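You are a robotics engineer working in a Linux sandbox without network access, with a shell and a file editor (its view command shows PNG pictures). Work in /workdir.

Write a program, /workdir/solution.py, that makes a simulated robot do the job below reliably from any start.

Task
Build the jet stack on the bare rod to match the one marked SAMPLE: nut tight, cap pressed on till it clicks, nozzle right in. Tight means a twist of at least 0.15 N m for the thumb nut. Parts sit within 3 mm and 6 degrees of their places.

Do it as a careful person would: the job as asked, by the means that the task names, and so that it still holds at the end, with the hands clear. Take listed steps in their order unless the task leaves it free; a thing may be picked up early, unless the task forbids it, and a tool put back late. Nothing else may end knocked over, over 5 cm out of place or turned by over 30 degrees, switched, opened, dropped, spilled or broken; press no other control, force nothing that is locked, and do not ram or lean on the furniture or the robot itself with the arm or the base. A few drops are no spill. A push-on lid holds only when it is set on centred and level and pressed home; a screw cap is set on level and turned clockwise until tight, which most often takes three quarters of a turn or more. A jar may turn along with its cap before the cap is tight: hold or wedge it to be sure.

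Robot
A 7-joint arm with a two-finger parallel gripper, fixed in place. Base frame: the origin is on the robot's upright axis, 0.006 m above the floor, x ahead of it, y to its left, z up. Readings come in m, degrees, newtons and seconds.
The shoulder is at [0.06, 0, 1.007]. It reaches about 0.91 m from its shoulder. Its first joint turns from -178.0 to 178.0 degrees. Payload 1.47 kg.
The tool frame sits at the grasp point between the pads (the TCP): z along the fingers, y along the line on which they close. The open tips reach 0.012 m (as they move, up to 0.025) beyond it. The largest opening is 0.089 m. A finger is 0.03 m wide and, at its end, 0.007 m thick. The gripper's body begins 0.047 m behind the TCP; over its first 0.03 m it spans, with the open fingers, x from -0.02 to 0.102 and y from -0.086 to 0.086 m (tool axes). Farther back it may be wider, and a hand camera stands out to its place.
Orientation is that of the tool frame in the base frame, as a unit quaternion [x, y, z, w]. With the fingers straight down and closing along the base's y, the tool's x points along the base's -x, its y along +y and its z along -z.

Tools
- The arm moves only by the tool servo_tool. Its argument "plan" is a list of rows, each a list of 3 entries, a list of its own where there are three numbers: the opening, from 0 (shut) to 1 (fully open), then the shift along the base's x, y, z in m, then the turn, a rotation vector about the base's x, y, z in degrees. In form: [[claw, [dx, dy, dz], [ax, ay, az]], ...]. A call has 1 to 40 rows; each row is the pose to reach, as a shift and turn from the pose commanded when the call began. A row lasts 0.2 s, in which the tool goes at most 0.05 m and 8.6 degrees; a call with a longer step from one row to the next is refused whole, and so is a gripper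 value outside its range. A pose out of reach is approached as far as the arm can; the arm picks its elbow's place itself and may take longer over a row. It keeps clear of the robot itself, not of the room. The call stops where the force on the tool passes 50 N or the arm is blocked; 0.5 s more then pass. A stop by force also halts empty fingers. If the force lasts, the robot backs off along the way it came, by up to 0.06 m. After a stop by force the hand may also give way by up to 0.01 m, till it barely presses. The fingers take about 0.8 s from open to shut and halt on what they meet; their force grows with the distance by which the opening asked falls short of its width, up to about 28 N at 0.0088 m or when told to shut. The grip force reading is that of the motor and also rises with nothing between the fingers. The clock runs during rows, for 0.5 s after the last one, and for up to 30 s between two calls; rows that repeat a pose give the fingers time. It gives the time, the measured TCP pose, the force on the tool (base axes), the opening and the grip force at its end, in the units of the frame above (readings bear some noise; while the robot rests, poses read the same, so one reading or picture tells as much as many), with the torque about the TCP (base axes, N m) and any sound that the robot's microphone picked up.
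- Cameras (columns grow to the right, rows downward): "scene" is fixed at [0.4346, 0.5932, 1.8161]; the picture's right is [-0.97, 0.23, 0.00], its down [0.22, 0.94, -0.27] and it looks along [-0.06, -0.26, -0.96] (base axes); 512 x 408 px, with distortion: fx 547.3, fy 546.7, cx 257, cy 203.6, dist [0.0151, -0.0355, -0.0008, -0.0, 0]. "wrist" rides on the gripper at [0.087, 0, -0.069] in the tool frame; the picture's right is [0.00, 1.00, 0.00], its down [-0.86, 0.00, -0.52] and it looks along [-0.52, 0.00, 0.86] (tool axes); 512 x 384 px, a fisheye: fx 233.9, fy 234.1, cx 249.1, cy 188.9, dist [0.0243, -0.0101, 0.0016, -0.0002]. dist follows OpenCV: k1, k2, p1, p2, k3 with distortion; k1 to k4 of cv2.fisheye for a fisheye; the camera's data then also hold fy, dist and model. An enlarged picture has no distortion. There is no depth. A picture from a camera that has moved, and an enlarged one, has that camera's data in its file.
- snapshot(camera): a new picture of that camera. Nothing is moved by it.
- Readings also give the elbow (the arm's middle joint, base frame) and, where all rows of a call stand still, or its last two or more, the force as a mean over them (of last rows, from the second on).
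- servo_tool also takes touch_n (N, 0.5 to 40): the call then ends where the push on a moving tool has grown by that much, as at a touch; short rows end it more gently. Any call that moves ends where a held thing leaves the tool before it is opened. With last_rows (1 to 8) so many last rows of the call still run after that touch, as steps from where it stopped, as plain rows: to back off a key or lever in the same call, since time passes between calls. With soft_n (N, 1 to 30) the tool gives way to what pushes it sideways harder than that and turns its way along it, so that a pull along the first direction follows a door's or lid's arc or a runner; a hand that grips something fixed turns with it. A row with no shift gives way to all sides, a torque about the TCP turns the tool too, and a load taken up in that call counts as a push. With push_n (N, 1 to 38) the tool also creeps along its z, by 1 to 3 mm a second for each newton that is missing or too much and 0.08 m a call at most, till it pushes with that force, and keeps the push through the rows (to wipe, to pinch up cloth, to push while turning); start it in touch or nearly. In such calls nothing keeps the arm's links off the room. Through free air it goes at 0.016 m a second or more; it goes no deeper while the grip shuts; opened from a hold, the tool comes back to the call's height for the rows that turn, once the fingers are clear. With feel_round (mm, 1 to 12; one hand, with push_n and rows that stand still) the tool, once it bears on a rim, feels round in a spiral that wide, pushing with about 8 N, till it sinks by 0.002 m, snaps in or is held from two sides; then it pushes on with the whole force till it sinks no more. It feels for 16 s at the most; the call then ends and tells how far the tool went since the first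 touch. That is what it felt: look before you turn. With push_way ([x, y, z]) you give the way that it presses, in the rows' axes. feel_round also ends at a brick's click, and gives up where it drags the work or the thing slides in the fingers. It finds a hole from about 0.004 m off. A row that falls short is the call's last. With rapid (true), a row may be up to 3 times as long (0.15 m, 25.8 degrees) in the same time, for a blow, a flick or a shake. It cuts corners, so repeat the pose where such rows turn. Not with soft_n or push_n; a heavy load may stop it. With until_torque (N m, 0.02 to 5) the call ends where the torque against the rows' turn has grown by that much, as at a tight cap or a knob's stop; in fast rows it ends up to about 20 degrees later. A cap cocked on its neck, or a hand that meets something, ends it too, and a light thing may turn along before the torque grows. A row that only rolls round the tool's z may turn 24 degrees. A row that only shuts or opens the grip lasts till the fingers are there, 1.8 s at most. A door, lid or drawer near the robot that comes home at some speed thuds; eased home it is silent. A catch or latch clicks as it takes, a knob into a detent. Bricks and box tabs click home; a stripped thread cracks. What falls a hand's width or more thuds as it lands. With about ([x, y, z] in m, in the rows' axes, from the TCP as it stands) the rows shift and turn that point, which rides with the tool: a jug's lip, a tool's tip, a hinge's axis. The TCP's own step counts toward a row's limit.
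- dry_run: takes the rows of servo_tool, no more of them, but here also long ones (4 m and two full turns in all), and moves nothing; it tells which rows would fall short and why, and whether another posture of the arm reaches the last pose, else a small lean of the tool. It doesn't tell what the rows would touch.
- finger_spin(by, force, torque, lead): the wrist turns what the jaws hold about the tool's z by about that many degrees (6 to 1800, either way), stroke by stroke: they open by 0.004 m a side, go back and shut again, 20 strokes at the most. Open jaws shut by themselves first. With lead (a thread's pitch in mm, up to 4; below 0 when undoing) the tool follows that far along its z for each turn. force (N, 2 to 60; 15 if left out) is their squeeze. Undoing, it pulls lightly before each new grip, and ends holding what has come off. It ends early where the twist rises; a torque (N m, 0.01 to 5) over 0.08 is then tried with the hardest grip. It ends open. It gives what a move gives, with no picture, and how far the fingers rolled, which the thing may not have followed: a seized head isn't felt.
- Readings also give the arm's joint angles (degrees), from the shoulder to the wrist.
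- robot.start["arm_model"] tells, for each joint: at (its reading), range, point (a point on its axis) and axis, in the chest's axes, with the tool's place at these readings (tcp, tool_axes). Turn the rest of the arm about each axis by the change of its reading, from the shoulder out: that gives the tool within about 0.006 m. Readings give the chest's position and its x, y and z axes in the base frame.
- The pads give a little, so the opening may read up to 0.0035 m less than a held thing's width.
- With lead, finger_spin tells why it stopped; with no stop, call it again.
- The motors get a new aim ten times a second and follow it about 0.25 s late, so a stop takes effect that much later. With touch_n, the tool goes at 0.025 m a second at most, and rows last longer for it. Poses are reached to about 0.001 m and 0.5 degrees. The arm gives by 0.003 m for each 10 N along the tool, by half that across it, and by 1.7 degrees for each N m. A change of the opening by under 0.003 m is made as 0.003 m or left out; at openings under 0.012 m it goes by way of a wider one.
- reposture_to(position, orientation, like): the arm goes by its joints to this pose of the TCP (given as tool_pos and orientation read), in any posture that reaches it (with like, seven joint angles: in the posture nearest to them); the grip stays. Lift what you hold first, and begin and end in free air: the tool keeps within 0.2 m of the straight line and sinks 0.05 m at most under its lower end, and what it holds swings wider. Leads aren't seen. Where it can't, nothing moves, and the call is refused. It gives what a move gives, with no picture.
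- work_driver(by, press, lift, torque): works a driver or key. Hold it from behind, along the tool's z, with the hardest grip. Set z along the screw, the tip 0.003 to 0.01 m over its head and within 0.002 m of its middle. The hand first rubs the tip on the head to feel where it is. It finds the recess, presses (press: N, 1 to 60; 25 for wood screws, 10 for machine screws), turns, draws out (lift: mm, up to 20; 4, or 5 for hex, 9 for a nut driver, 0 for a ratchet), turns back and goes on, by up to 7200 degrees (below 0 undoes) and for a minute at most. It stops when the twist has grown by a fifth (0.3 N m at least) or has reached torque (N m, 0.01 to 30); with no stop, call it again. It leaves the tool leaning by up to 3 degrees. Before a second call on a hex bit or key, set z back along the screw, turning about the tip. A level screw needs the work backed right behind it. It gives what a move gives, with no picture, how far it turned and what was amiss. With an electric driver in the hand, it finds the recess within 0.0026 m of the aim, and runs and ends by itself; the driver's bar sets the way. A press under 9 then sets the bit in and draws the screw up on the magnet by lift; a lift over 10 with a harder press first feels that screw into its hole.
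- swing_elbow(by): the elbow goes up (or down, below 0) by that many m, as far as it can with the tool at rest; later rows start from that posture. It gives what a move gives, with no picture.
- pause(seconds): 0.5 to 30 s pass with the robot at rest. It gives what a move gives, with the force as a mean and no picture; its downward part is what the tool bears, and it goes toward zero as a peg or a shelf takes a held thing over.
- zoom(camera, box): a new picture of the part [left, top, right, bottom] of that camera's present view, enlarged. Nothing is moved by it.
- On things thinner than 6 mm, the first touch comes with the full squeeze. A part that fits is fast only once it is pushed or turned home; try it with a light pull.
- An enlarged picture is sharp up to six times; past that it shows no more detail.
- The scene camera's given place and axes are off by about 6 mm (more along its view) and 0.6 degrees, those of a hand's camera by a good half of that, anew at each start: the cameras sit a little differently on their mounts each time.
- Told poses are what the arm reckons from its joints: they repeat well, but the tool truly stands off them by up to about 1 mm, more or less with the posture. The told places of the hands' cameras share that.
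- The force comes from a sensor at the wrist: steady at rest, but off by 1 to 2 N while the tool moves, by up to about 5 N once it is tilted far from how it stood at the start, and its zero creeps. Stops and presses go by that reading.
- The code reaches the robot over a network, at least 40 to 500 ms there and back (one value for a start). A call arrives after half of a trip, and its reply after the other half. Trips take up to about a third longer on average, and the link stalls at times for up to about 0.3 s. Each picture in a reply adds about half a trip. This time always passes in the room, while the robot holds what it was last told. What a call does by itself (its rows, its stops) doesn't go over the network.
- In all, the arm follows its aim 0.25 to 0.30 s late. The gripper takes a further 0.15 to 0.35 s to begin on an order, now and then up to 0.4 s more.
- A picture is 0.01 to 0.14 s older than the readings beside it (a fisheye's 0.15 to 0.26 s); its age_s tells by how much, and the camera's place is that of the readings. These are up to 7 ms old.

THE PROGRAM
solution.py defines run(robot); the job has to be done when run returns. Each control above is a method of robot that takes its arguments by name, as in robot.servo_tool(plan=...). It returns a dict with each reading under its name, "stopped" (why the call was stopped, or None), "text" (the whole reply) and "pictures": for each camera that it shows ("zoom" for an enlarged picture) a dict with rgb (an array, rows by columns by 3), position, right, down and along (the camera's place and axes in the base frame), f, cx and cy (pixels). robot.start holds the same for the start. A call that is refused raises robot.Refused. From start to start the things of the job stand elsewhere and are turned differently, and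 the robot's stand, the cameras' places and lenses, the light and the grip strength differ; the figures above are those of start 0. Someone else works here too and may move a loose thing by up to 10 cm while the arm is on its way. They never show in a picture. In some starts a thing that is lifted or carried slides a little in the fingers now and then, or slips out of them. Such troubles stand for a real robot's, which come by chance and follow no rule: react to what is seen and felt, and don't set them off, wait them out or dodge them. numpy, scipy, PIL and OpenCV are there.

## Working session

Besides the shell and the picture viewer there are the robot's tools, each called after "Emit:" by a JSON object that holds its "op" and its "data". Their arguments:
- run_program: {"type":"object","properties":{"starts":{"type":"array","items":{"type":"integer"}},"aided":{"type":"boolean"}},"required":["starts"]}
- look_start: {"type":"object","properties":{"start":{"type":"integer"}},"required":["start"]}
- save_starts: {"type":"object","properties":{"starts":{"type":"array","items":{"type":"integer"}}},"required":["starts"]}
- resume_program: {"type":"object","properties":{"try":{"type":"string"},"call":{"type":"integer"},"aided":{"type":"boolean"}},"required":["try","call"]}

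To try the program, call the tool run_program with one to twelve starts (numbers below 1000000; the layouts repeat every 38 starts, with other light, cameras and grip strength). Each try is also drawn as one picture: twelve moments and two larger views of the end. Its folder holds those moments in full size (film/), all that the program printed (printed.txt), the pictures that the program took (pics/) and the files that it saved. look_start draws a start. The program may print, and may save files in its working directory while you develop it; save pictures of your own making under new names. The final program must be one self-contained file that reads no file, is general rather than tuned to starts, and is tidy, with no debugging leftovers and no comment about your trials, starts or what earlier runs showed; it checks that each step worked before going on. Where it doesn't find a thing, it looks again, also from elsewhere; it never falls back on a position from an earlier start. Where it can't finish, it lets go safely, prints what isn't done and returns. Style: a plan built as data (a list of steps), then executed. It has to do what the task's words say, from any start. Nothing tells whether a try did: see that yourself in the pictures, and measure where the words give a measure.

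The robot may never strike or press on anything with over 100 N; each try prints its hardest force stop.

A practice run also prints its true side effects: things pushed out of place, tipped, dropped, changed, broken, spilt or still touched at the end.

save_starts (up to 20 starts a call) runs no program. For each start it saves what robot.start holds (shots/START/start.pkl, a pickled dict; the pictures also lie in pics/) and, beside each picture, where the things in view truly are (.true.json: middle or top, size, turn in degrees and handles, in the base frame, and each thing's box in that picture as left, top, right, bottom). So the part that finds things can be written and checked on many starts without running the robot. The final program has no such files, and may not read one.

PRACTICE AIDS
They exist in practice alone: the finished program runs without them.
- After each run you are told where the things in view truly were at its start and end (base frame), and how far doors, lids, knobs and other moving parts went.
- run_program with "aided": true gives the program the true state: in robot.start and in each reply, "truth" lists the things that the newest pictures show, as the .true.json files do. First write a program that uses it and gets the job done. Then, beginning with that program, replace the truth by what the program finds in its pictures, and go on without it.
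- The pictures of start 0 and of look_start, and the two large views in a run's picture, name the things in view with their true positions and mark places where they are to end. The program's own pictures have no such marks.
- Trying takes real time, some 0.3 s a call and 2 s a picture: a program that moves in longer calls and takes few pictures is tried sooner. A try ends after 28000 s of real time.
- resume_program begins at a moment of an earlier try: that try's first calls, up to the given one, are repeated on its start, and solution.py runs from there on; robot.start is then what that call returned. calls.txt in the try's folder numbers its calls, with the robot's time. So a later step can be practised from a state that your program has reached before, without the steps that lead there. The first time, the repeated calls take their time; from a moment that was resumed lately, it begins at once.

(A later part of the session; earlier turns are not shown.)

```bash
cd /workdir; cat > dev/lib0.py <<'E'
import numpy as np, cv2, pickle
from scipy.spatial.transform import Rotation as Rot
def unit(v):
    v=np.asarray(v,float); return v/np.linalg.norm(v)
def project(c,P):
    P=np.asarray(P,float)-c['position']
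    x,y,z=P@c['right'],P@c['down'],P@c['along']
    m=c.get('model'); d=c.get('dist')
    if m=='fisheye':
        r=np.hypot(x,y)+1e-12; th=np.arctan2(r,z); t2=th*th
        s=th*(1+t2*(d[0]+t2*(d[1]+t2*(d[2]+t2*d[3]))))/r; a,b=x*s,y*s
    else:
        a,b=x/z,y/z
        if m=='radial':
            r2=a*a+b*b; k=1+r2*(d[0]+r2*(d[1]+r2*d[4]))
            a,b=a*k+2*d[2]*a*b+d[3]*(r2+2*a*a), b*k+d[2]*(r2+2*b*b)+2*d[3]*a*b
    return np.stack([c['cx']+c['f']*a,c['cy']+c.get('fy',c['f'])*b],-1)
def ray(c,uv):
    uv=np.asarray(uv,float).reshape(-1,1,2)
    K=np.array([[c['f'],0,c['cx']],[0,c.get('fy',c['f']),c['cy']],[0,0,1.]])
    m=c.get('model')
    if m=='fisheye': n=cv2.fisheye.undistortPoints(uv,K,np.asarray(c['dist'],float))
    else: n=cv2.undistortPoints(uv,K,np.asarray(c['dist'],float) if m=='radial' else None)
    n=n.reshape(-1,2)
    return n[:,:1]*c['right']+n[:,1:]*c['down']+c['along']
def onplane(c,uv,z):
    r=ray(c,uv); return c['position']+r*((z-c['position'][2])/r[:,2:])
def down(yaw,pitch=0):
    # yaw: heading (deg) in which the camera looks (tool -x); pitch>0 tips the fingers that way
    return Rot.from_euler('z',yaw,degrees=True)*Rot.from_euler('y',-pitch,degrees=True)*Rot.from_quat([0,1,0,0])
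class Arm:
    def __init__(s,robot):
        s.r=robot; s.last=robot.start; s.claw=1.0; s.n=0
    @property
    def p(s): return np.array(s.last['tool_pos'])
    @property
    def R(s): return Rot.from_quat(s.last['orientation'])
    def servo(s,plan,**k):
        s.last=s.r.servo_tool(plan=plan,**k); return s.last
    def rows(s,p,R=None,step=0.04,turn=8):
        d=np.asarray(p)-s.p; w=np.zeros(3) if R is None else (R*s.R.inv()).as_rotvec(degrees=True)
        n=max(1,int(np.ceil(max(np.linalg.norm(d)/step,np.linalg.norm(w)/turn))))
        return [[s.claw,(d*i/n).tolist(),(w*i/n).tolist()] for i in range(1,n+1)]
    def go(s,p,R=None,step=0.04,turn=8,**k):
        r=s.servo(s.rows(p,R,step,turn),**k)
        print('go',np.round(p,4),'err mm',np.round((s.p-p)*1e3,2),'deg',None if R is None else np.round((s.R*R.inv()).as_rotvec(degrees=True),2),'F',r['wrist_force'],'M',r['moment'],'w',r['width'],r['finger_force'],r['stopped'],'t',r['t'])
        return r
    def grip(s,c):
        s.claw=c; r=s.servo([[c,[0,0,0],[0,0,0]]]); print('grip',c,r['width'],r['finger_force'],r['wrist_force'],r['stopped']); return r
    def save(s,name,pic):
        pic=dict(pic); pic['tool_pos']=s.p; pic['tool_q']=s.R.as_quat(); pic['width']=s.last['width']
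        pickle.dump(pic,open(f'{name}.pkl','wb')); cv2.imwrite(f'{name}.png',pic['rgb'][:,:,::-1])
    def snap(s,cam,name):
        r=s.r.snapshot(camera=cam); pic=r['pictures'][cam]; s.save(name,pic); return pic
    def zoom(s,cam,c,P,half,name):
        u,v=project(c,P); 
        r=s.r.zoom(camera=cam,box=[int(u-half),int(v-half),int(u+half),int(v+half)]); pic=r['pictures']['zoom']; s.save(name,pic); return pic
    def camto(s,target,yaw,elev,dist):
        R=down(yaw,58.8-elev)
        along=R.apply([-0.518,0,0.855])
        return s.go(np.asarray(target)-along*dist-R.apply([0.087,0,-0.069]),R)
E
python3 - <<'E'
import sys; sys.path.insert(0,'/workdir/dev')
from lib0 import *
c=pickle.load(open('/workdir/shots/0/start.pkl','rb'))['pictures']['scene']
print(onplane(c,[[286,289],[378,340],[0,230],[511,146],[453,311],[400,319]],0.738))
c=pickle.load(open('/workdir/shots/20/start.pkl','rb'))['pictures']['scene']
print(onplane(c,[[82,103],[510,122],[70,258],[510,280]],0.749))
for z in (1.1,1.15,1.2,1.25,1.3): print(z,onplane(c,[[0,15],[510,46]],z))
E
```

```text
[[ 0.35008769  0.48368631  0.738     ]
 [ 0.20301994  0.61848285  0.738     ]
 [ 0.88144438  0.2351433   0.738     ]
 [-0.18362806  0.30309572  0.738     ]
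 [ 0.04601987  0.59979433  0.738     ]
 [ 0.15033458  0.59055735  0.738     ]]
[[ 0.36116478  0.78715592  0.749     ]
 [ 1.00510093 -0.11899602  0.749     ]
 [ 0.03871335  0.54790916  0.749     ]
 [ 0.66889378 -0.34578312  0.749     ]]
1.1 [[0.37993565 0.84125703 1.1       ]
 [0.92281838 0.04633486 1.1       ]]
1.15 [[0.3755022  0.8013892  1.15      ]
 [0.88639419 0.05330983 1.15      ]]
1.2 [[0.37106875 0.76152138 1.2       ]
 [0.84997001 0.06028479 1.2       ]]
1.25 [[0.3666353  0.72165355 1.25      ]
 [0.81354583 0.06725976 1.25      ]]
1.3 [[0.36220185 0.68178572 1.3       ]
 [0.77712165 0.07423472 1.3       ]]
```

```bash
cd /workdir; cat > dev/e1.py <<'E'
def run(robot):
    a=Arm(robot); T={t['name']:np.array(t['centre']) for t in robot.start['truth']} if isinstance(robot.start['truth'],list) else print(robot.start['truth'])
    print(robot.start.keys())
    z=0.734
    S=np.array([0.203,0.618,z]); B=np.array([0.35,0.484,z])
    a.go([0.3,0.35,1.1],down(86))
    c=a.snap('scene','sc1')
    a.zoom('scene',c,a.p+[0,0,.1],110,'hand')
    a.camto(S+[0,0,0.09],86,20,0.28)
    c=a.snap('wrist','s_side'); p=a.zoom('wrist',c,S+[0,0,.09],90,'s_side_z'); print({k:(v if k!='rgb' else v.shape) for k,v in p.items()})
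    for i,h in enumerate((0.03,0.09,0.15)): a.zoom('wrist',c,S+[0,0,h],42,f's_side_z{i}')
    c=a.snap('scene','sc2')
    a.go([0.3,0.35,1.05],down(86))
    a.camto(B+[0,0,0.09],86,20,0.24)
    c=a.snap('wrist','b_side'); a.zoom('wrist',c,B+[0,0,.09],100,'b_side_z')
    for i,h in enumerate((0.02,0.15)): a.zoom('wrist',c,B+[0,0,h],42,f'b_side_z{i}')
    a.go([0.4,0.35,1.05],down(86))
    a.camto(B+[0,0,0.03],165,35,0.24)
    c=a.snap('wrist','b_port'); a.zoom('wrist',c,B+[0,0,.02],45,'b_port_z')
    a.go([0.45,0.35,1.05],down(86))
    for n in ['thumb nut','ejector nozzle','widest skirt','narrow skirt','cold cap','splash ring','narrowest chimney','widest chimney','narrowest skirt','wide skirt']:
        a.go([*a.p[:2],0.97])
        a.camto(T[n],86,45,0.22) if abs(a.p[0]-T[n][0])<0.01 else (a.go([T[n][0],T[n][1]-0.06,0.97],down(86,13.8)),a.camto(T[n],86,45,0.2))
        c=a.snap('wrist','p_'+n.replace(' ','_')); a.zoom('wrist',c,T[n],42,'pz_'+n.replace(' ','_'))
    print(a.last['text'], a.last.keys(), a.last['pictures'].keys())
E
cat dev/lib0.py dev/e1.py > solution.py
```

```text
(no output)
```

Emit:
{"op": "run_program", "data": {"starts": [0], "aided": true}}

```text
start 0: the program ran to its end; ended at 74 s after 70 calls; force stops 0; side effects: none; picture: runs/004_start0/film.png
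truly, at the start (base frame, m): splash ring middle [0.337, 0.352, 0.739], turned 84.0 degrees; widest chimney middle [0.157, 0.491, 0.75], turned -150.0 degrees; widest skirt middle [0.447, 0.535, 0.744], turned -155.0 degrees; wide chimney middle [0.303, 0.589, 0.748], turned -175.0 degrees; wide skirt middle [0.066, 0.42, 0.744], turned -11.0 degrees; narrow chimney middle [0.139, 0.35, 0.747], turned -159.0 degrees; narrow skirt middle [0.618, 0.366, 0.744], turned -126.0 degrees; narrowest chimney middle [0.192, 0.41, 0.746], turned 67.0 degrees; narrowest skirt middle [0.067, 0.345, 0.741], turned 87.0 degrees; ejector nozzle middle [0.533, 0.467, 0.742], turned 0.0 degrees; thumb nut middle [0.47, 0.384, 0.741], turned 54.0 degrees; cold cap middle [0.724, 0.417, 0.741], turned -17.0 degrees
truly, at the end (base frame, m): splash ring middle [0.337, 0.352, 0.739], turned 84.0 degrees; widest chimney middle [0.157, 0.491, 0.75], turned -150.0 degrees; widest skirt middle [0.447, 0.535, 0.744], turned -155.0 degrees; wide chimney middle [0.303, 0.589, 0.748], turned -175.0 degrees; wide skirt middle [0.066, 0.42, 0.744], turned -11.0 degrees; narrow chimney middle [0.139, 0.35, 0.747], turned -159.0 degrees; narrow skirt middle [0.618, 0.366, 0.744], turned -126.0 degrees; narrowest chimney middle [0.192, 0.41, 0.746], turned 67.0 degrees; narrowest skirt middle [0.067, 0.345, 0.741], turned 87.0 degrees; ejector nozzle middle [0.533, 0.467, 0.742], turned 0.0 degrees; thumb nut middle [0.47, 0.384, 0.741], turned 54.0 degrees; cold cap middle [0.724, 0.417, 0.741], turned -17.0 degrees; leaflet middle [0.031, 0.785, 0.867], turned 176.0 degrees
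 None F [0.0, 0.1, -0.4] M [0.01, -0.01, 0.01] w 0.0888 0.0 None t 45.4
go [0.337 0.292 0.97 ] err mm [0.  0.  0.1] deg [ 0.41 -0.4  -0.21] F [0.3, 0.1, -0.1] M [-0.01, 0.03, 0.01] w 0.0888 0.1 None t 47.1
go [0.3342 0.3116 0.8341] err mm [-0.68 -0.05  0.4 ] deg [-0.23  0.21  0.27] F [-0.1, 0.2, 0.3] M [-0.04, 0.0, 0.0] w 0.0888 0.0 None t 48.8
go [0.3335 0.3116 0.97  ] err mm [-0.1 -0.1  1.2] deg None F [-0.1, 0.5, 0.0] M [-0.08, -0.01, -0.01] w 0.0888 0.1 None t 51.9
go [0.192 0.35  0.97 ] err mm [ 0.5  0.1 -1.4] deg [-0.22  0.06  0.17] F [-0.1, 0.1, -0.1] M [0.0, -0.02, -0.01] w 0.0888 0.0 None t 53.5
go [0.1892 0.3696 0.8411] err mm [-0.48 -0.55 -0.4 ] deg [-0.14  0.18 -0.14] F [0.2, 0.0, -0.2] M [0.0, 0.04, 0.01] w 0.0888 0.2 None t 55.3
go [0.1887 0.3691 0.97  ] err mm [0.3 0.1 1.4] deg None F [0.0, 0.1, -0.1] M [0.0, 0.0, -0.01] w 0.0888 0.1 None t 58.3
go [0.157 0.431 0.97 ] err mm [ 0.1  1.  -1. ] deg [-0.06  0.22  0.19] F [-0.2, 0.4, 0.1] M [-0.07, -0.03, -0.01] w 0.0888 0.1 None t 59.6
go [0.1542 0.4506 0.8451] err mm [-0.18 -0.45 -0.7 ] deg [ 0.01 -0.19  0.14] F [0.1, 0.3, -0.1] M [-0.03, 0.02, 0.0] w 0.0888 0.1 None t 61.3
go [0.154  0.4502 0.97  ] err mm [ 0.4 -0.9  1.2] deg None F [-0.5, 0.1, -0.1] M [-0.01, -0.08, -0.02] w 0.0888 0.1 None t 64.2
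go [0.067 0.285 0.97 ] err mm [ 0.7 -0.1  0. ] deg [ 0.42 -0.27  0.05] F [0.1, 0.4, 0.0] M [-0.05, 0.01, 0.01] w 0.0888 0.2 None t 66.1
go [0.0642 0.3046 0.8361] err mm [-0.78  0.05 -0.3 ] deg [-0.46  0.34 -0.04] F [0.0, 0.5, 0.0] M [-0.08, 0.01, 0.0] w 0.0888 0.0 None t 67.9
go [0.0634 0.3047 0.97  ] err mm [0.3 0.4 0.1] deg None F [0.1, 0.4, -0.3] M [-0.04, 0.0, 0.0] w 0.0888 0.0 None t 70.7
go [0.0622 0.3655 0.8532] err mm [ 0.51  0.16 -0.53] deg [-0.06  0.1  -0.15] F [0.2, -0.1, 0.1] M [0.01, 0.03, 0.0] w 0.0888 0.1 None t 72.7
t: 72.7
tool_pos: [0.0627, 0.3657, 0.8527]
orientation: [-0.676, 0.727, 0.082, 0.087]
wrist_force: [0.2, -0.1, 0.1]
moment: [0.01, 0.03, 0.0]
width: 0.0888
finger_force: 0.1
joint angles: [166.4, -68.2, -75.1, 152.7, -78.6, 69.5, -123.1]
elbow: [0.332, -0.0131, 1.1279]
joints allow a turn about the tool's z of: [360.0, -50.0]
chest position: [0.0001, 0.0, 1.0068]
chest axes: [[1.0, 0.0, 0.0], [0.0, 1.0, 0.0], [0.0, 0.0, 1.0]] dict_keys(['stopped', 'text', 't', 'tool_pos', 'orientation', 'wrist_force', 'moment', 'width', 'finger_force', 'joint angles', 'elbow', "joints allow a turn about the tool's z of", 'chest position', 'chest axes', 'truth', 'pictures']) dict_keys([])
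```

```bash
cd /workdir; ls runs/004_start0 runs/004_start0/*/ | head -120; head -c 3500 runs/004_start0/printed.txt; head -20 runs/004_start0/calls.txt; cat > dev/mont.py <<'E'
import sys,cv2,numpy as np,os
out,cols=sys.argv[1],int(sys.argv[2]); fs=sys.argv[3:]
S=int(os.environ.get('S',0))
ims=[cv2.imread(f) for f in fs]
if S: ims=[cv2.resize(i,None,fx=S/max(i.shape),fy=S/max(i.shape),interpolation=cv2.INTER_AREA if S<max(i.shape) else cv2.INTER_CUBIC) for i in ims]
h=max(i.shape[0] for i in ims); w=max(i.shape[1] for i in ims)
rows=(len(ims)+cols-1)//cols
M=np.zeros((rows*h,cols*w,3),np.uint8)
for k,(i,f) in enumerate(zip(ims,fs)):
    y,x=k//cols*h,k%cols*w; M[y:y+i.shape[0],x:x+i.shape[1]]=i; cv2.putText(M,os.path.basename(f)[:-4],(x+4,y+14),0,0.45,(0,255,255),1)
cv2.imwrite('/workdir/view/'+out+'.png',M)
E
```

```text
runs/004_start0:
b_port.pkl
b_port.png
b_port_z.pkl
b_port_z.png
b_side.pkl
b_side.png
b_side_z.pkl
b_side_z.png
b_side_z0.pkl
b_side_z0.png
b_side_z1.pkl
b_side_z1.png
calls.txt
film
film.png
hand.pkl
hand.png
p_cold_cap.pkl
p_cold_cap.png
p_ejector_nozzle.pkl
p_ejector_nozzle.png
p_narrow_skirt.pkl
p_narrow_skirt.png
p_narrowest_chimney.pkl
p_narrowest_chimney.png
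p_narrowest_skirt.pkl
p_narrowest_skirt.png
p_splash_ring.pkl
p_splash_ring.png
p_thumb_nut.pkl
p_thumb_nut.png
p_wide_skirt.pkl
p_wide_skirt.png
p_widest_chimney.pkl
p_widest_chimney.png
p_widest_skirt.pkl
p_widest_skirt.png
pics
printed.txt
pz_cold_cap.pkl
pz_cold_cap.png
pz_ejector_nozzle.pkl
pz_ejector_nozzle.png
pz_narrow_skirt.pkl
pz_narrow_skirt.png
pz_narrowest_chimney.pkl
pz_narrowest_chimney.png
pz_narrowest_skirt.pkl
pz_narrowest_skirt.png
pz_splash_ring.pkl
pz_splash_ring.png
pz_thumb_nut.pkl
pz_thumb_nut.png
pz_wide_skirt.pkl
pz_wide_skirt.png
pz_widest_chimney.pkl
pz_widest_chimney.png
pz_widest_skirt.pkl
pz_widest_skirt.png
s_side.pkl
s_side.png
s_side_z.pkl
s_side_z.png
s_side_z0.pkl
s_side_z0.png
s_side_z1.pkl
s_side_z1.png
s_side_z2.pkl
s_side_z2.png
sc1.pkl
sc1.png
sc2.pkl
sc2.png
solution.py

runs/004_start0/film/:
00_0s.png
01_3s.png
02_10s.png
03_15s.png
04_20s.png
05_31s.png
06_36s.png
07_47s.png
08_54s.png
09_60s.png
10_73s.png
11_74s.png

runs/004_start0/pics/:
000_scene.json
000_scene.png
000_wrist.json
000_wrist.png
002_scene.json
002_scene.png
003_zoom.json
003_zoom.png
005_wrist.json
005_wrist.png
006_zoom.json
006_zoom.png
007_zoom.json
007_zoom.png
008_zoom.json
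008_zoom.png
010_zoom.json
010_zoom.png
011_scene.json
011_scene.png
014_wrist.json
014_wrist.png
015_zoom.json
015_zoom.png
017_zoom.json
017_zoom.png
018_zoom.json
018_zoom.png
021_wrist.json
dict_keys(['stopped', 'text', 't', 'tool_pos', 'orientation', 'wrist_force', 'moment', 'width', 'finger_force', 'joint angles', 'elbow', 'chest position', 'chest axes', 'truth', 'pictures', 'arm_model'])
go [0.3  0.35 1.1 ] err mm [-0.1  0.1  0.1] deg [-0.08 -0.08 -0.13] F [0.2, 0.1, -0.1] M [-0.02, 0.04, -0.01] w 0.0888 0.0 None t 3.0
go [0.1924 0.4664 0.9204] err mm [-0.2   0.24 -0.03] deg [ 0.04 -0.01  0.13] F [-0.3, 0.4, -0.7] M [0.02, -0.04, -0.02] w 0.0888 0.0 None t 6.5
{'position': array([0.1843, 0.3559, 0.9202]), 'right': array([-0.9977,  0.0678, -0.0024]), 'down': array([0.0208, 0.3403, 0.9401]), 'along': array([ 0.0644,  0.9379, -0.3409]), 'f': 602.6, 'cx': 259.3, 'cy': 258.6, 'age_s': 0.236, 'rgb': (512, 512, 3)}
go [0.3  0.35 1.05] err mm [-0.6 -0.4 -0.3] deg [0.33 0.15 0.35] F [0.0, 0.3, 0.2] M [-0.04, 0.01, -0.01] w 0.0888 0.1 None t 12.1
go [0.342  0.3699 0.9068] err mm [ 0.38 -0.35  0.24] deg [-0.32 -0.1  -0.08] F [-0.3, 0.0, 0.1] M [-0.03, -0.02, 0.0] w 0.0888 0.0 None t 14.0
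go [0.4  0.35 1.05] err mm [ 0.8 -0.2  0.5] deg [ 0.41  0.23 -0.3 ] F [0.2, -0.3, 0.1] M [0.03, 0.02, 0.01] w 0.0888 0.0 None t 18.2
go [0.4361 0.4609 0.8736] err mm [ -34.57 -104.24  166.74] deg [-19.83 -13.87 -73.93] F [0.0, 0.1, -0.3] M [-0.02, 0.02, 0.0] w 0.0888 0.2 None t 19.3
go [0.45 0.35 1.05] err mm [-43.2   5.1  -9. ] deg [1.16 0.77 3.35] F [0.2, 0.0, -0.1] M [0.0, 0.04, 0.01] w 0.0888 0.0 None t 21.6
go [0.4068 0.3551 0.97  ] err mm [-0.3  0.6  0.1] deg None F [-0.1, 0.2, -0.1] M [-0.03, -0.01, -0.01] w 0.0888 0.1 None t 22.9
go [0.47  0.324 0.97 ] err mm [-56.8  28.1  -0.5] deg [-11.5    1.18   2.94] F [-0.1, 0.6, -0.1] M [-0.09, -0.01, 0.0] w 0.0888 0.0 None t 24.0
go [0.4672 0.3436 0.8361] err mm [-52.98   7.85 130.2 ] deg [-11.5    1.2    2.78] F [0.0, -0.1, 0.0] M [0.01, 0.01, 0.0] w 0.0888 0.2 None t 25.1
go [0.4142 0.3515 0.97  ] err mm [ 0.1 -0.2 -0.9] deg None F [-0.1, 0.0, -0.1] M [0.0, -0.01, 0.0] w 0.0888 0.1 None t 27.4
go [0.533 0.407 0.97 ] err mm [-117.7  -55.     0.2] deg [-10.84   1.23   2.37] F [0.1, -0.1, 0.3] M [0.01, 0.01, 0.0] w 0.0888 0.0 None t 28.6
go [0.5302 0.4266 0.8371] err mm [-114.88  -74.65  131.6 ] deg [-11.01   1.23   2.37] F [-0.2, 0.2, -0.2] M [-0.04, -0.02, -0.01] w 0.0888 0.1 None t 29.8
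go [0.4153 0.352  0.97  ] err mm [-0.1  0.3 -0.1] deg None F [0.1, 0.0, 0.1] M [0.0, 0.02, 0.0] w 0.0888 0.0 None t 31.9
go [0.447 0.475 0.97 ] err mm [-2.860e+01 -1.076e+02  1.000e-01] deg [-9.8   1.01  1.86] F [0.0, 0.6, -0.4] M [-0.08, 0.01, 0.0] w 0.0888 0.0 None t 33.1
go [0.4442 0.4946 0.8391] err mm [ -23.88 -115.05  118.7 ] deg [-8.83  0.99  1.71] F [-0.6, 0.5, -0.1] M [-0.05, -0.08, -0.01] w 0.0888 0.0 None t 34.2
go [0.4203 0.3796 0.97  ] err mm [ 0.2 -0.5 -0.3] deg None F [-0.1, -0.1, 0.1] M [0.02, -0.01, -0.01] w 0.0888 0.1 None t 36.4
go [0.618 0.306 0.97 ] err mm [-1.96e+02  7.20e+01 -1.00e-01] deg [-8.74  0.96  1.29] F [0.1, -0.1, -0.1] M [0.01, 0.01, 0.0] w 0.0888 0.1 None t 37.6
go [0.6152 0.3256 0.8391] err mm [-192.18   52.05  130.7 ] deg [-8.82  0.88  1.28] F [0.1, -0.1, -0.1] M [0.01, 0.01, 0.0] w 0.0888 0.0 None t 38.7
go [0.423  0.3777 0.97  ] err mm [-0.1  0.1 -0.5] deg None F [0.0, 0.1, -0.1] M [-0.02, 0.0, 0.0] w 0.0888 0.1 None t 40.9
go [0.724 0.357 0.97 ] err mm [-299.6   21.    -0.4] deg [-8.65  1.26  0.84] F [-0.2, 0.1, 0.1] M [-0.01, -0.04, 0.0] w 0.0888 0.1 None t 42.0
go [0.7212 0.3766 0.8361] err mm [-295.88    0.75  132.6 ] deg [-8.73  1.18  0.83] F [0.5, -0.1, 0.2] M [0.0, 0.071 3.0 s servo_tool
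2 3.4 s snapshot
3 4.0 s zoom
4 6.5 s servo_tool
5 6.9 s snapshot
6 7.5 s zoom
7 8.0 s zoom
8 8.6 s zoom
9 9.2 s zoom
10 9.8 s snapshot
11 12.1 s servo_tool
12 14.0 s servo_tool
13 14.3 s snapshot
14 14.9 s zoom
15 15.4 s zoom
16 16.0 s zoom
17 18.2 s servo_tool
18 19.3 s servo_tool
19 19.7 s snapshot
20 20.3 s zoom
```

View /workdir/runs/004_start0/film.png

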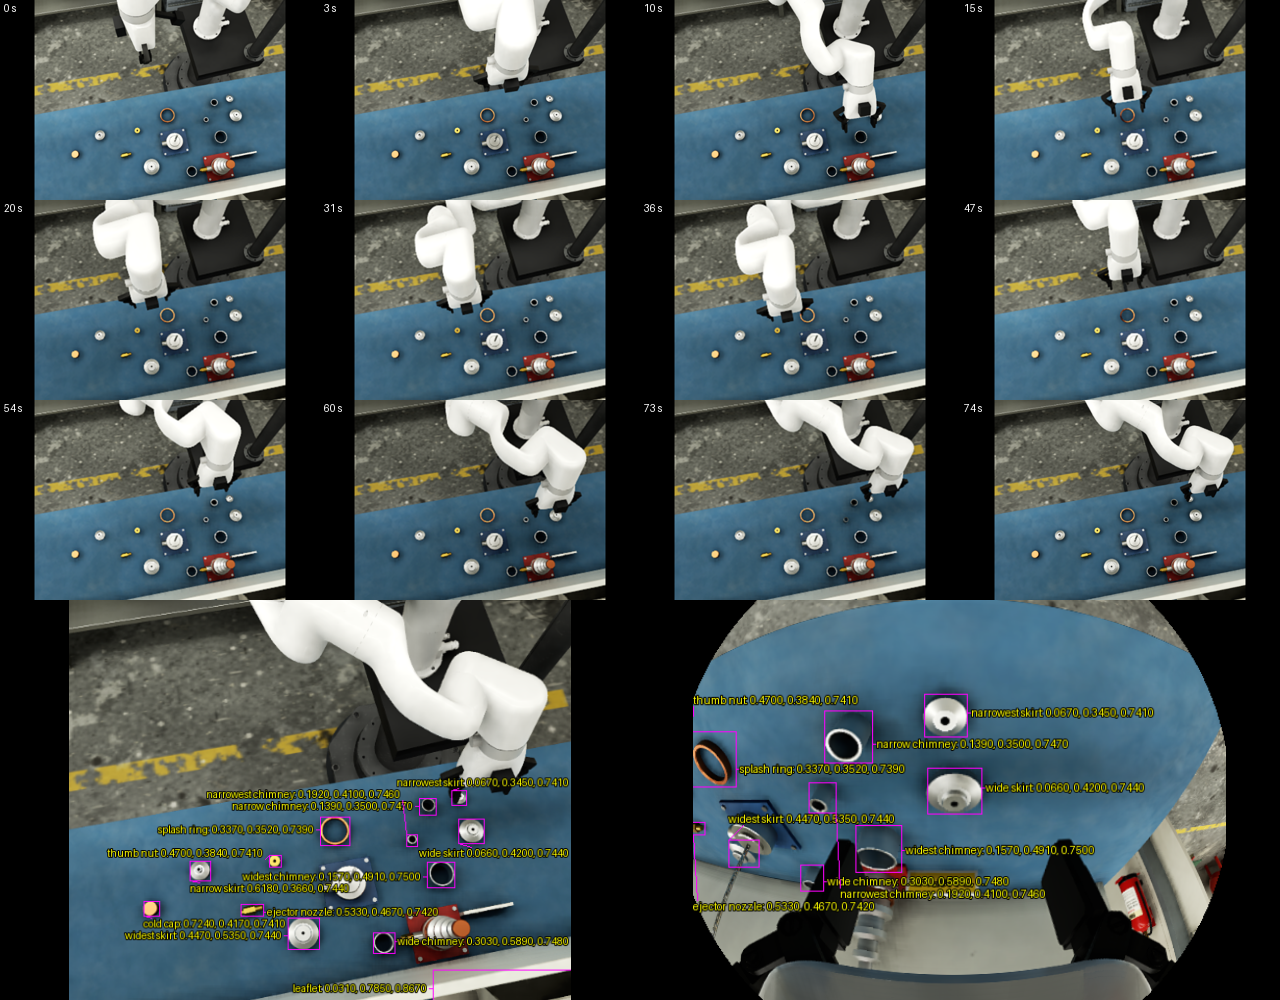

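```bash
cd /workdir; sed -i 's/^if S: /if os.environ.get("F"): ims=[i[::-1,::-1].copy() for i in ims]\nif S: /' dev/mont.py; cd runs/004_start0; F=1 python3 ../../dev/mont.py a 4 s_side_z.png s_side_z0.png s_side_z1.png s_side_z2.png b_side_z.png b_side_z0.png b_side_z1.png hand.png pz_splash_ring.png pz_widest_chimney.png pz_narrowest_skirt.png pz_wide_skirt.png
```

```text
(no output)
```

View /workdir/view/a.png

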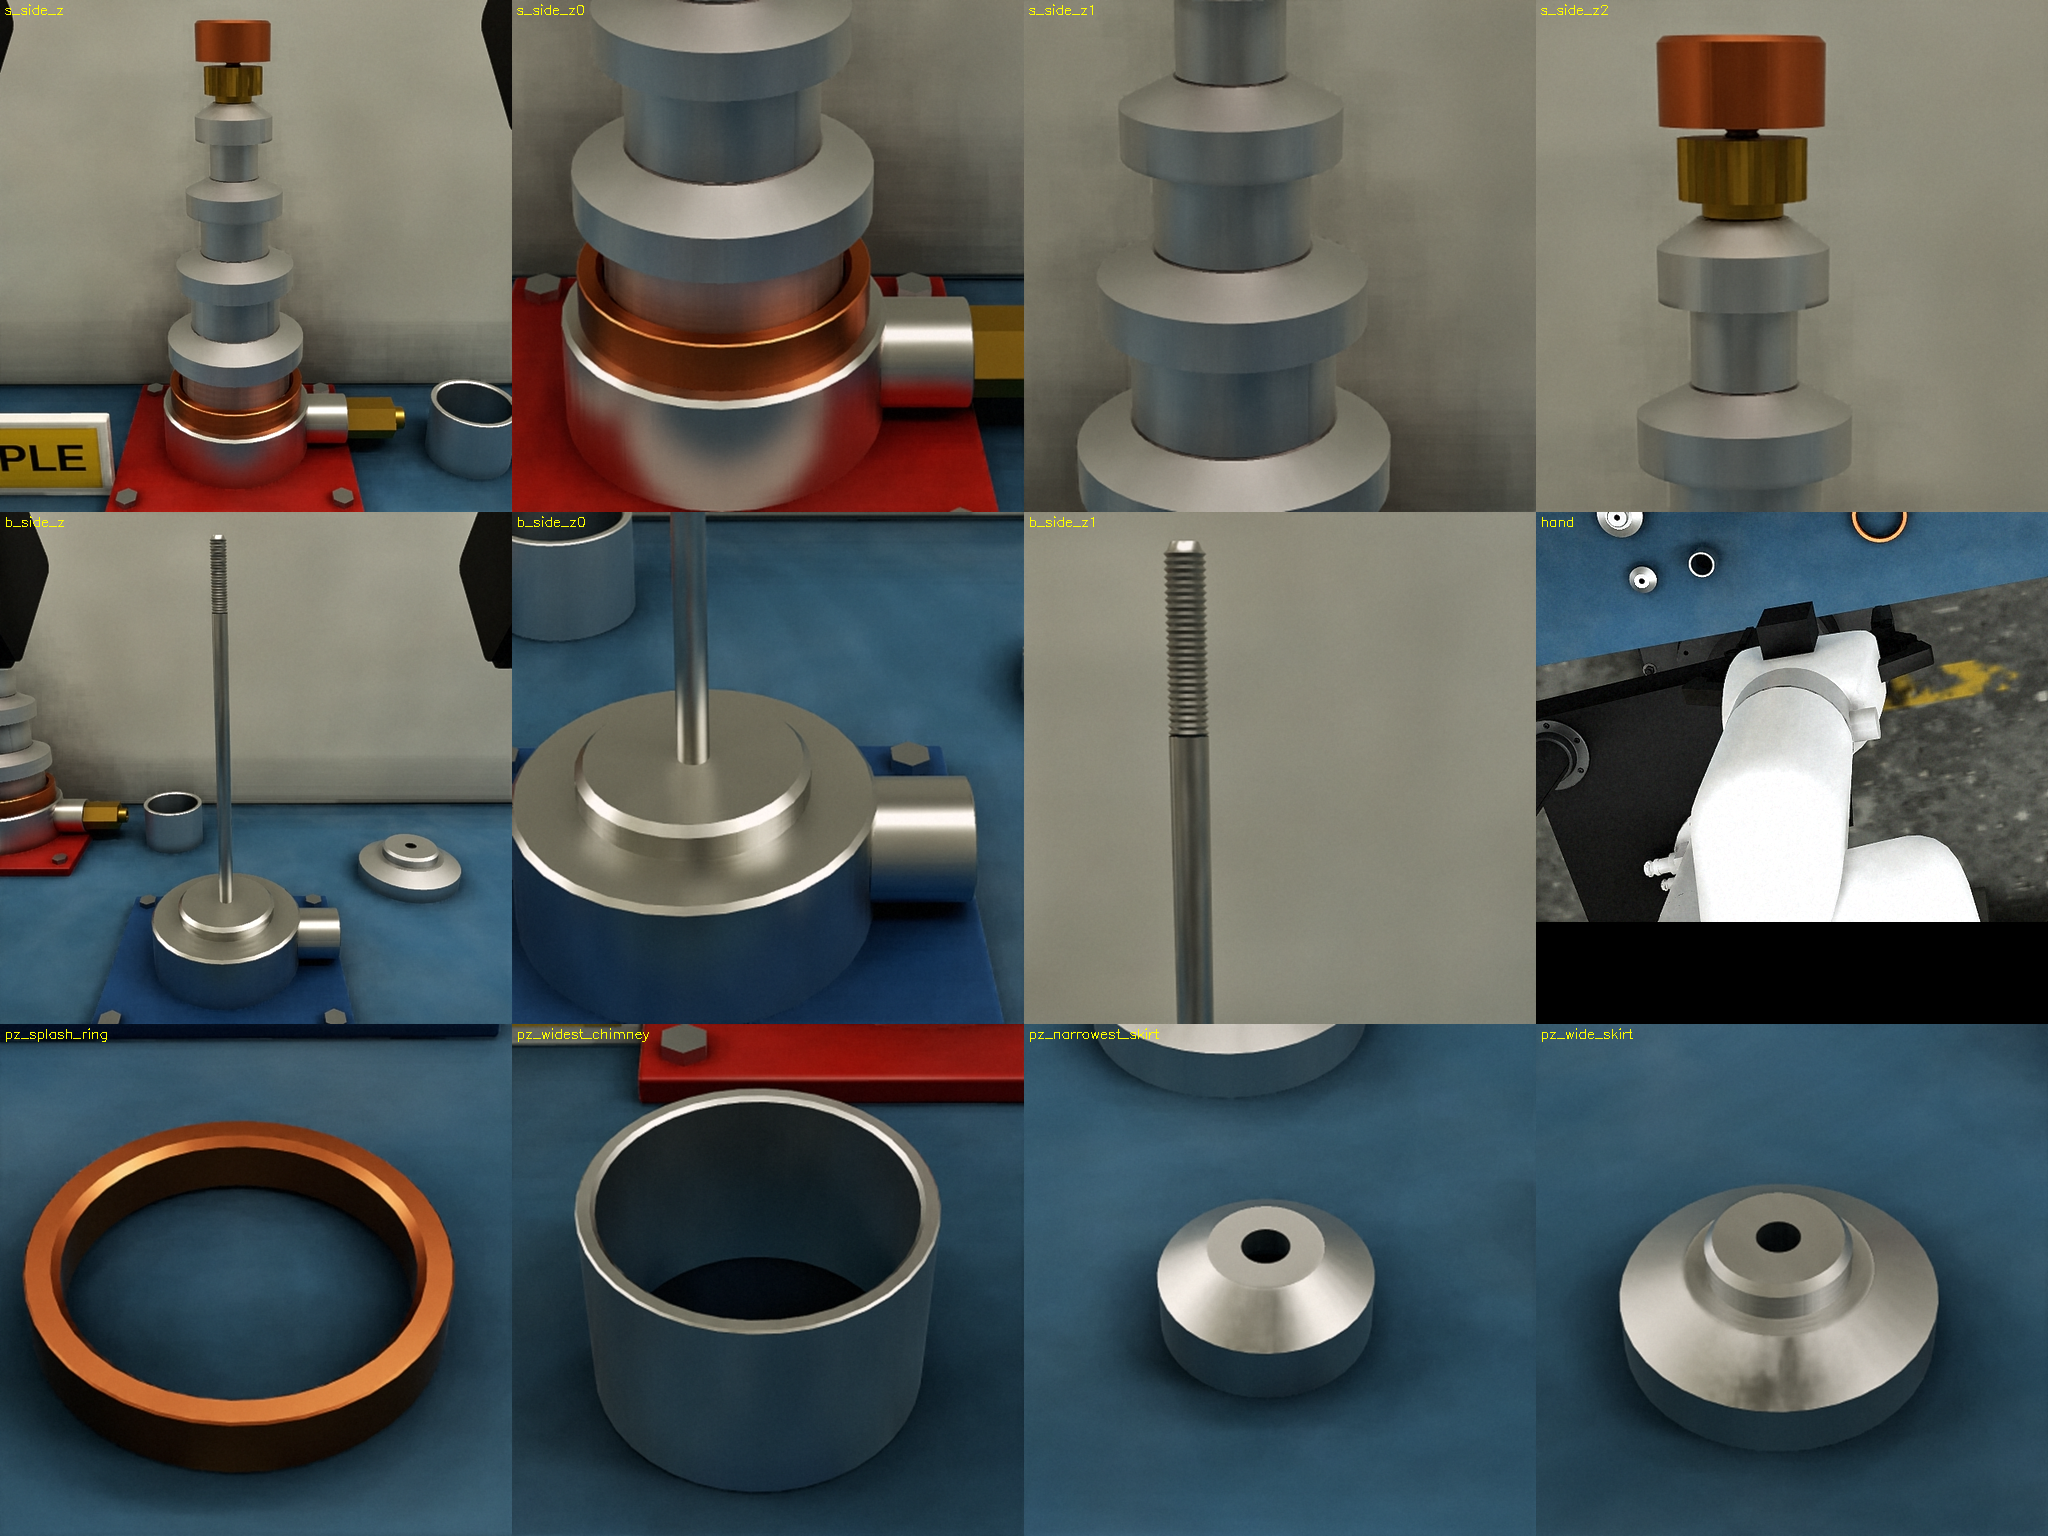

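```bash
cd /workdir; cat > dev/e2.py <<'E'
def run(robot):
    a=Arm(robot); T={t['name']:np.array(t['centre']) for t in robot.start['truth']}
    z=0.734
    def rep(p,R,**k):
        a.last=robot.reposture_to(position=list(map(float,p)),orientation=R.as_quat().tolist(),**k); print('rep',a.last['joint angles'],a.last['elbow'],a.last['t'],np.round((a.p-p)*1e3,2))
    c=robot.start['pictures']['scene']
    p=np.array([0.5,0.33,1.25])
    y=unit(c['position']-(p+[-0.08,0,0])); zz=unit(np.array([1,0.3,0])-y*(y@[1,0.3,0]))
    R=Rot.from_matrix(np.c_[np.cross(y,zz),y,zz])
    rep(p,R)
    c=a.snap('scene','h0'); a.zoom('scene',c,a.p-zz*0.08,130,'h0z'); a.zoom('scene',c,a.p-zz*0.02,60,'h0zz')
    a.grip(0); a.zoom('scene',c,a.p-zz*0.02,60,'h0zzc')
    rep(p,R*Rot.from_euler('z',90,degrees=True))
    c=a.snap('scene','h1'); a.zoom('scene',c,a.p-zz*0.08,130,'h1z');a.zoom('scene',c,a.p-zz*0.02,75,'h1zzc')
    a.grip(.5); a.zoom('scene',c,a.p-zz*0.02,75,'h1zzh')
    a.grip(1); a.zoom('scene',c,a.p-zz*0.02,85,'h1zz')
    rep(p,R*Rot.from_euler('z',-90,degrees=True))
    c=a.snap('scene','h2'); a.zoom('scene',c,a.p-zz*0.08,130,'h2z')
    rep([0.4,0.3,1.05],down(86),like=[40,-9,0,90,0,97,135])
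    def go(*x,**k): a.go(*x,**k); print('   ',a.last['joint angles'])
    for n in ['thumb nut','ejector nozzle','widest skirt','narrow skirt','cold cap']:
        go([*a.p[:2],0.97])
        go([T[n][0],T[n][1]-0.06,0.97],down(86,28.8)); a.camto(T[n],86,30,0.2)
        c=a.snap('wrist','p_'+n.replace(' ','_')); a.zoom('wrist',c,T[n],42,'pz_'+n.replace(' ','_'))
    go([0.55,0.4,0.97],down(130))
    go([0.5,0.45,0.97],down(170))
    B=np.array([0.336,0.484,z])
    a.camto(B+[0,0,0.03],172,25,0.24)
    c=a.snap('wrist','b_port'); a.zoom('wrist',c,B+[0.02,0,.02],45,'b_port_z')
    go([0.5,0.45,0.97],down(130))
    go([0.545,0.34,0.8],down(86))
    for cl in (1,.85,.7,.55,.4,.25,.1,0):
        a.grip(cl)
        go([0.545,0.34,0.768],down(86))
        go([0.545,0.34,0.738],down(86),step=0.001,touch_n=2); print('TOUCH',cl,a.last['width'],a.p)
        if cl in (1,0): print(a.last['text'])
        r=robot.pause(seconds=0.5); print(r['tool_pos'],r['wrist_force'])
        go([0.545,0.34,0.78],down(86))
E
cat dev/lib0.py dev/e2.py > solution.py
```

```text
(no output)
```

Emit:
{"op": "run_program", "data": {"starts": [0], "aided": true}}

```text
start 0: the program crashed; ended at 5 s after 3 calls; force stops 0; side effects: none; picture: runs/005_start0/film.png
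truly, at the start (base frame, m): splash ring middle [0.337, 0.352, 0.739], turned 84.0 degrees; widest chimney middle [0.157, 0.491, 0.75], turned -150.0 degrees; widest skirt middle [0.447, 0.535, 0.744], turned -155.0 degrees; wide chimney middle [0.303, 0.589, 0.748], turned -175.0 degrees; wide skirt middle [0.066, 0.42, 0.744], turned -11.0 degrees; narrow chimney middle [0.139, 0.35, 0.747], turned -159.0 degrees; narrow skirt middle [0.618, 0.366, 0.744], turned -126.0 degrees; narrowest chimney middle [0.192, 0.41, 0.746], turned 67.0 degrees; narrowest skirt middle [0.067, 0.345, 0.741], turned 87.0 degrees; ejector nozzle middle [0.533, 0.467, 0.742], turned 0.0 degrees; thumb nut middle [0.47, 0.384, 0.741], turned 54.0 degrees; cold cap middle [0.724, 0.417, 0.741], turned -17.0 degrees
truly, at the end (base frame, m): splash ring middle [0.337, 0.352, 0.739], turned 84.0 degrees; widest chimney middle [0.157, 0.491, 0.75], turned -150.0 degrees; widest skirt middle [0.447, 0.535, 0.744], turned -155.0 degrees; wide chimney middle [0.303, 0.589, 0.748], turned -175.0 degrees; wide skirt middle [0.066, 0.42, 0.744], turned -11.0 degrees; narrow chimney middle [0.139, 0.35, 0.747], turned -159.0 degrees; narrow skirt middle [0.618, 0.366, 0.744], turned -126.0 degrees; narrowest chimney middle [0.192, 0.41, 0.746], turned 67.0 degrees; narrowest skirt middle [0.067, 0.345, 0.741], turned 87.0 degrees; ejector nozzle middle [0.533, 0.467, 0.742], turned 0.0 degrees; thumb nut middle [0.47, 0.384, 0.741], turned 54.0 degrees; cold cap middle [0.724, 0.417, 0.741], turned -17.0 degrees
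rep [48.2, -20.4, -4.6, 123.3, -99.3, 30.7, -10.7] [0.0279, -0.0421, 1.3001] 3.5 [-0.7  0.3 -0.5]
Traceback (most recent call last):
  File "solution.py", line 72, in run
    c=a.snap('scene','h0'); a.zoom('scene',c,a.p-zz*0.08,130,'h0z'); a.zoom('scene',c,a.p-zz*0.02,60,'h0zz')
                            ~~~~~~^^^^^^^^^^^^^^^^^^^^^^^^^^^^^^^^^
  File "solution.py", line 57, in zoom
    r=s.r.zoom(camera=cam,box=[int(u-half),int(v-half),int(u+half),int(v+half)]); pic=r['pictures']['zoom']; s.save(name,pic); return pic
Refused: -31 is not a number from 0 to 408
```

```bash
cd /workdir; cd $(ls -d runs/* | tail -1); pwd; head -40 printed.txt | cut -c1-200; grep -A1 TOUCH printed.txt; python3 ../../dev/mont.py a 4 h0.png h0z.png h0zz.png h0zzc.png h1z.png h1zzc.png h1zzh.png h2z.png; F=1 python3 ../../dev/mont.py b 3 pz*.png b_port_z.png
```

```text
/workdir/runs/005_start0
rep [48.2, -20.4, -4.6, 123.3, -99.3, 30.7, -10.7] [0.0279, -0.0421, 1.3001] 3.5 [-0.7  0.3 -0.5]
Traceback (most recent call last):
  File "solution.py", line 72, in run
    c=a.snap('scene','h0'); a.zoom('scene',c,a.p-zz*0.08,130,'h0z'); a.zoom('scene',c,a.p-zz*0.02,60,'h0zz')
                            ~~~~~~^^^^^^^^^^^^^^^^^^^^^^^^^^^^^^^^^
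  File "solution.py", line 57, in zoom
    r=s.r.zoom(camera=cam,box=[int(u-half),int(v-half),int(u+half),int(v+half)]); pic=r['pictures']['zoom']; s.save(name,pic); return pic
Refused: -31 is not a number from 0 to 408[ WARN:0@0.013] global loadsave.cpp:275 findDecoder imread_('h0z.png'): can't open/read file: check file path/integrity
[ WARN:0@0.013] global loadsave.cpp:275 findDecoder imread_('h0zz.png'): can't open/read file: check file path/integrity
[ WARN:0@0.013] global loadsave.cpp:275 findDecoder imread_('h0zzc.png'): can't open/read file: check file path/integrity
[ WARN:0@0.013] global loadsave.cpp:275 findDecoder imread_('h1z.png'): can't open/read file: check file path/integrity
[ WARN:0@0.013] global loadsave.cpp:275 findDecoder imread_('h1zzc.png'): can't open/read file: check file path/integrity
[ WARN:0@0.013] global loadsave.cpp:275 findDecoder imread_('h1zzh.png'): can't open/read file: check file path/integrity
[ WARN:0@0.013] global loadsave.cpp:275 findDecoder imread_('h2z.png'): can't open/read file: check file path/integrity
Traceback (most recent call last):
  File "/workdir/runs/005_start0/../../dev/mont.py", line 7, in <module>
    h=max(i.shape[0] for i in ims); w=max(i.shape[1] for i in ims)
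  File "/workdir/runs/005_start0/../../dev/mont.py", line 7, in <genexpr>
    h=max(i.shape[0] for i in ims); w=max(i.shape[1] for i in ims)
          ^^^^^^^
AttributeError: 'NoneType' object has no attribute 'shape'
[ WARN:0@0.006] global loadsave.cpp:275 findDecoder imread_('pz*.png'): can't open/read file: check file path/integrity
[ WARN:0@0.006] global loadsave.cpp:275 findDecoder imread_('b_port_z.png'): can't open/read file: check file path/integrity
Traceback (most recent call last):
  File "/workdir/runs/005_start0/../../dev/mont.py", line 5, in <module>
    if os.environ.get("F"): ims=[i[::-1,::-1].copy() for i in ims]
                                 ~^^^^^^^^^^^
TypeError: 'NoneType' object is not subscriptable
```

```bash
cd /workdir; sed -i "s/        u,v=project(c,P); $/        u,v=project(c,P); H,W=c['rgb'].shape[:2]; u=np.clip(u,half,W-half); v=np.clip(v,half,H-half)/" dev/lib0.py; sed -i 's/p=np.array(\[0.5,0.33,1.25\])/p=np.array([0.5,0.42,1.25])/' dev/e2.py; cat dev/lib0.py dev/e2.py > solution.py
```

```text
(no output)
```

Emit:
{"op": "run_program", "data": {"starts": [0], "aided": true}}

```text
start 0: the program ran to its end; ended at 149 s after 90 calls; force stops 0; side effects: none; picture: runs/006_start0/film.png
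truly, at the start (base frame, m): splash ring middle [0.337, 0.352, 0.739], turned 84.0 degrees; widest chimney middle [0.157, 0.491, 0.75], turned -150.0 degrees; widest skirt middle [0.447, 0.535, 0.744], turned -155.0 degrees; wide chimney middle [0.303, 0.589, 0.748], turned -175.0 degrees; wide skirt middle [0.066, 0.42, 0.744], turned -11.0 degrees; narrow chimney middle [0.139, 0.35, 0.747], turned -159.0 degrees; narrow skirt middle [0.618, 0.366, 0.744], turned -126.0 degrees; narrowest chimney middle [0.192, 0.41, 0.746], turned 67.0 degrees; narrowest skirt middle [0.067, 0.345, 0.741], turned 87.0 degrees; ejector nozzle middle [0.533, 0.467, 0.742], turned 0.0 degrees; thumb nut middle [0.47, 0.384, 0.741], turned 54.0 degrees; cold cap middle [0.724, 0.417, 0.741], turned -17.0 degrees
truly, at the end (base frame, m): splash ring middle [0.337, 0.352, 0.739], turned 84.0 degrees; widest chimney middle [0.157, 0.491, 0.75], turned -150.0 degrees; widest skirt middle [0.447, 0.535, 0.744], turned -155.0 degrees; wide chimney middle [0.303, 0.589, 0.748], turned -175.0 degrees; wide skirt middle [0.066, 0.42, 0.744], turned -11.0 degrees; narrow chimney middle [0.139, 0.35, 0.747], turned -159.0 degrees; narrow skirt middle [0.618, 0.366, 0.744], turned -126.0 degrees; narrowest chimney middle [0.192, 0.41, 0.746], turned 67.0 degrees; narrowest skirt middle [0.067, 0.345, 0.741], turned 87.0 degrees; ejector nozzle middle [0.533, 0.467, 0.742], turned 0.0 degrees; thumb nut middle [0.47, 0.384, 0.741], turned 54.0 degrees; cold cap middle [0.724, 0.417, 0.741], turned -17.0 degrees
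, 97.3, 11.9, 44.5, 121.8]
TOUCH 0.25 0.0228 [0.5446 0.3399 0.7593]
[0.5447, 0.3398, 0.7593] [0.3, -0.1, 0.0]
go [0.545 0.34  0.78 ] err mm [-0.2  0.3 -0.3] deg [-0.25 -0.23  0.27] F [0.2, 0.0, -0.3] M [0.01, 0.02, 0.0] w 0.0228 0.1 None t 132.2
    [46.8, 37.6, -13.6, 97.5, 11.0, 46.2, 122.0]
grip 0.1 0.0092 0.1 [0.2, -0.1, -0.1] None
go [0.545 0.34  0.768] err mm [0.3 0.2 0.7] deg [0.57 0.06 0.19] F [0.1, -0.4, 0.4] M [0.07, -0.01, 0.0] w 0.0092 0.0 None t 134.8
    [45.9, 38.6, -12.8, 97.6, 12.0, 44.9, 121.1]
go [0.545 0.34  0.738] err mm [-0.2 -0.8 21.1] deg [0.33 0.15 0.19] F [-0.1, -0.2, 0.6] M [0.02, 0.03, 0.0] w 0.0092 0.1 stopped in row 12: the force on the tool changed by as much as was asked; the commanded pose now lies on the row's line, as far along as the tool got t 138.0
    [45.8, 39.6, -12.7, 97.7, 12.2, 43.9, 120.9]
TOUCH 0.1 0.0092 [0.5448 0.3392 0.7591]
[0.5449, 0.3392, 0.7591] [0.2, 0.1, 0.3]
go [0.545 0.34  0.78 ] err mm [ 0.   0.6 -0.1] deg [-0.17 -0.32 -0.3 ] F [0.1, -0.2, 0.2] M [0.03, 0.0, 0.01] w 0.0092 0.2 None t 140.7
    [46.9, 37.6, -13.7, 97.4, 11.1, 46.2, 122.5]
grip 0 0.0 20.2 [0.3, -0.2, 0.2] None
go [0.545 0.34  0.768] err mm [ 0.7  0.1 -0.2] deg [-0.07  0.25  0.19] F [0.1, -0.3, 0.2] M [0.04, 0.01, 0.0] w 0.0 20.0 None t 143.3
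    [46.1, 39.0, -13.1, 97.1, 11.7, 45.5, 121.4]
go [0.545 0.34  0.738] err mm [ 0.   0.1 20.4] deg [-0.07  0.25  0.19] F [0.1, -0.1, 0.2] M [0.04, -0.03, 0.02] w 0.0 20.7 stopped in row 12: the force on the tool changed by as much as was asked; the commanded pose now lies on the row's line, as far along as the tool got t 146.5
    [46.1, 40.0, -12.9, 97.2, 11.9, 44.4, 121.3]
TOUCH 0 0.0 [0.545  0.3401 0.7584]
t: 146.5
tool_pos: [0.545, 0.3401, 0.7584]
orientation: [-0.683, 0.73, 0.001, -0.002]
wrist_force: [0.1, -0.1, 0.2]
moment: [0.04, -0.03, 0.02]
width: 0.0
finger_force: 20.7
joint angles: [46.1, 40.0, -12.9, 97.2, 11.9, 44.4, 121.3]
elbow: [0.2261, 0.1559, 1.1981]
joints allow a turn about the tool's z of: [80.0, -340.0]
chest position: [0.0001, 0.0, 1.0068]
chest axes: [[1.0, 0.0, 0.0], [0.0, 1.0, 0.0], [0.0, 0.0, 1.0]]
stopped in row 12: the force on the tool changed by as much as was asked; the commanded pose now lies on the row's line, as far along as the tool got
[0.545, 0.3401, 0.7584] [-0.2, -0.2, 0.2]
go [0.545 0.34  0.78 ] err mm [-0.1  0.1  0. ] deg [-0.01 -0.16  0.03] F [0.1, -0.1, -0.2] M [0.02, 0.01, 0.02] w 0.0 20.5 None t 149.1
    [46.7, 37.4, -13.6, 97.6, 11.3, 46.2, 122.0]
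```

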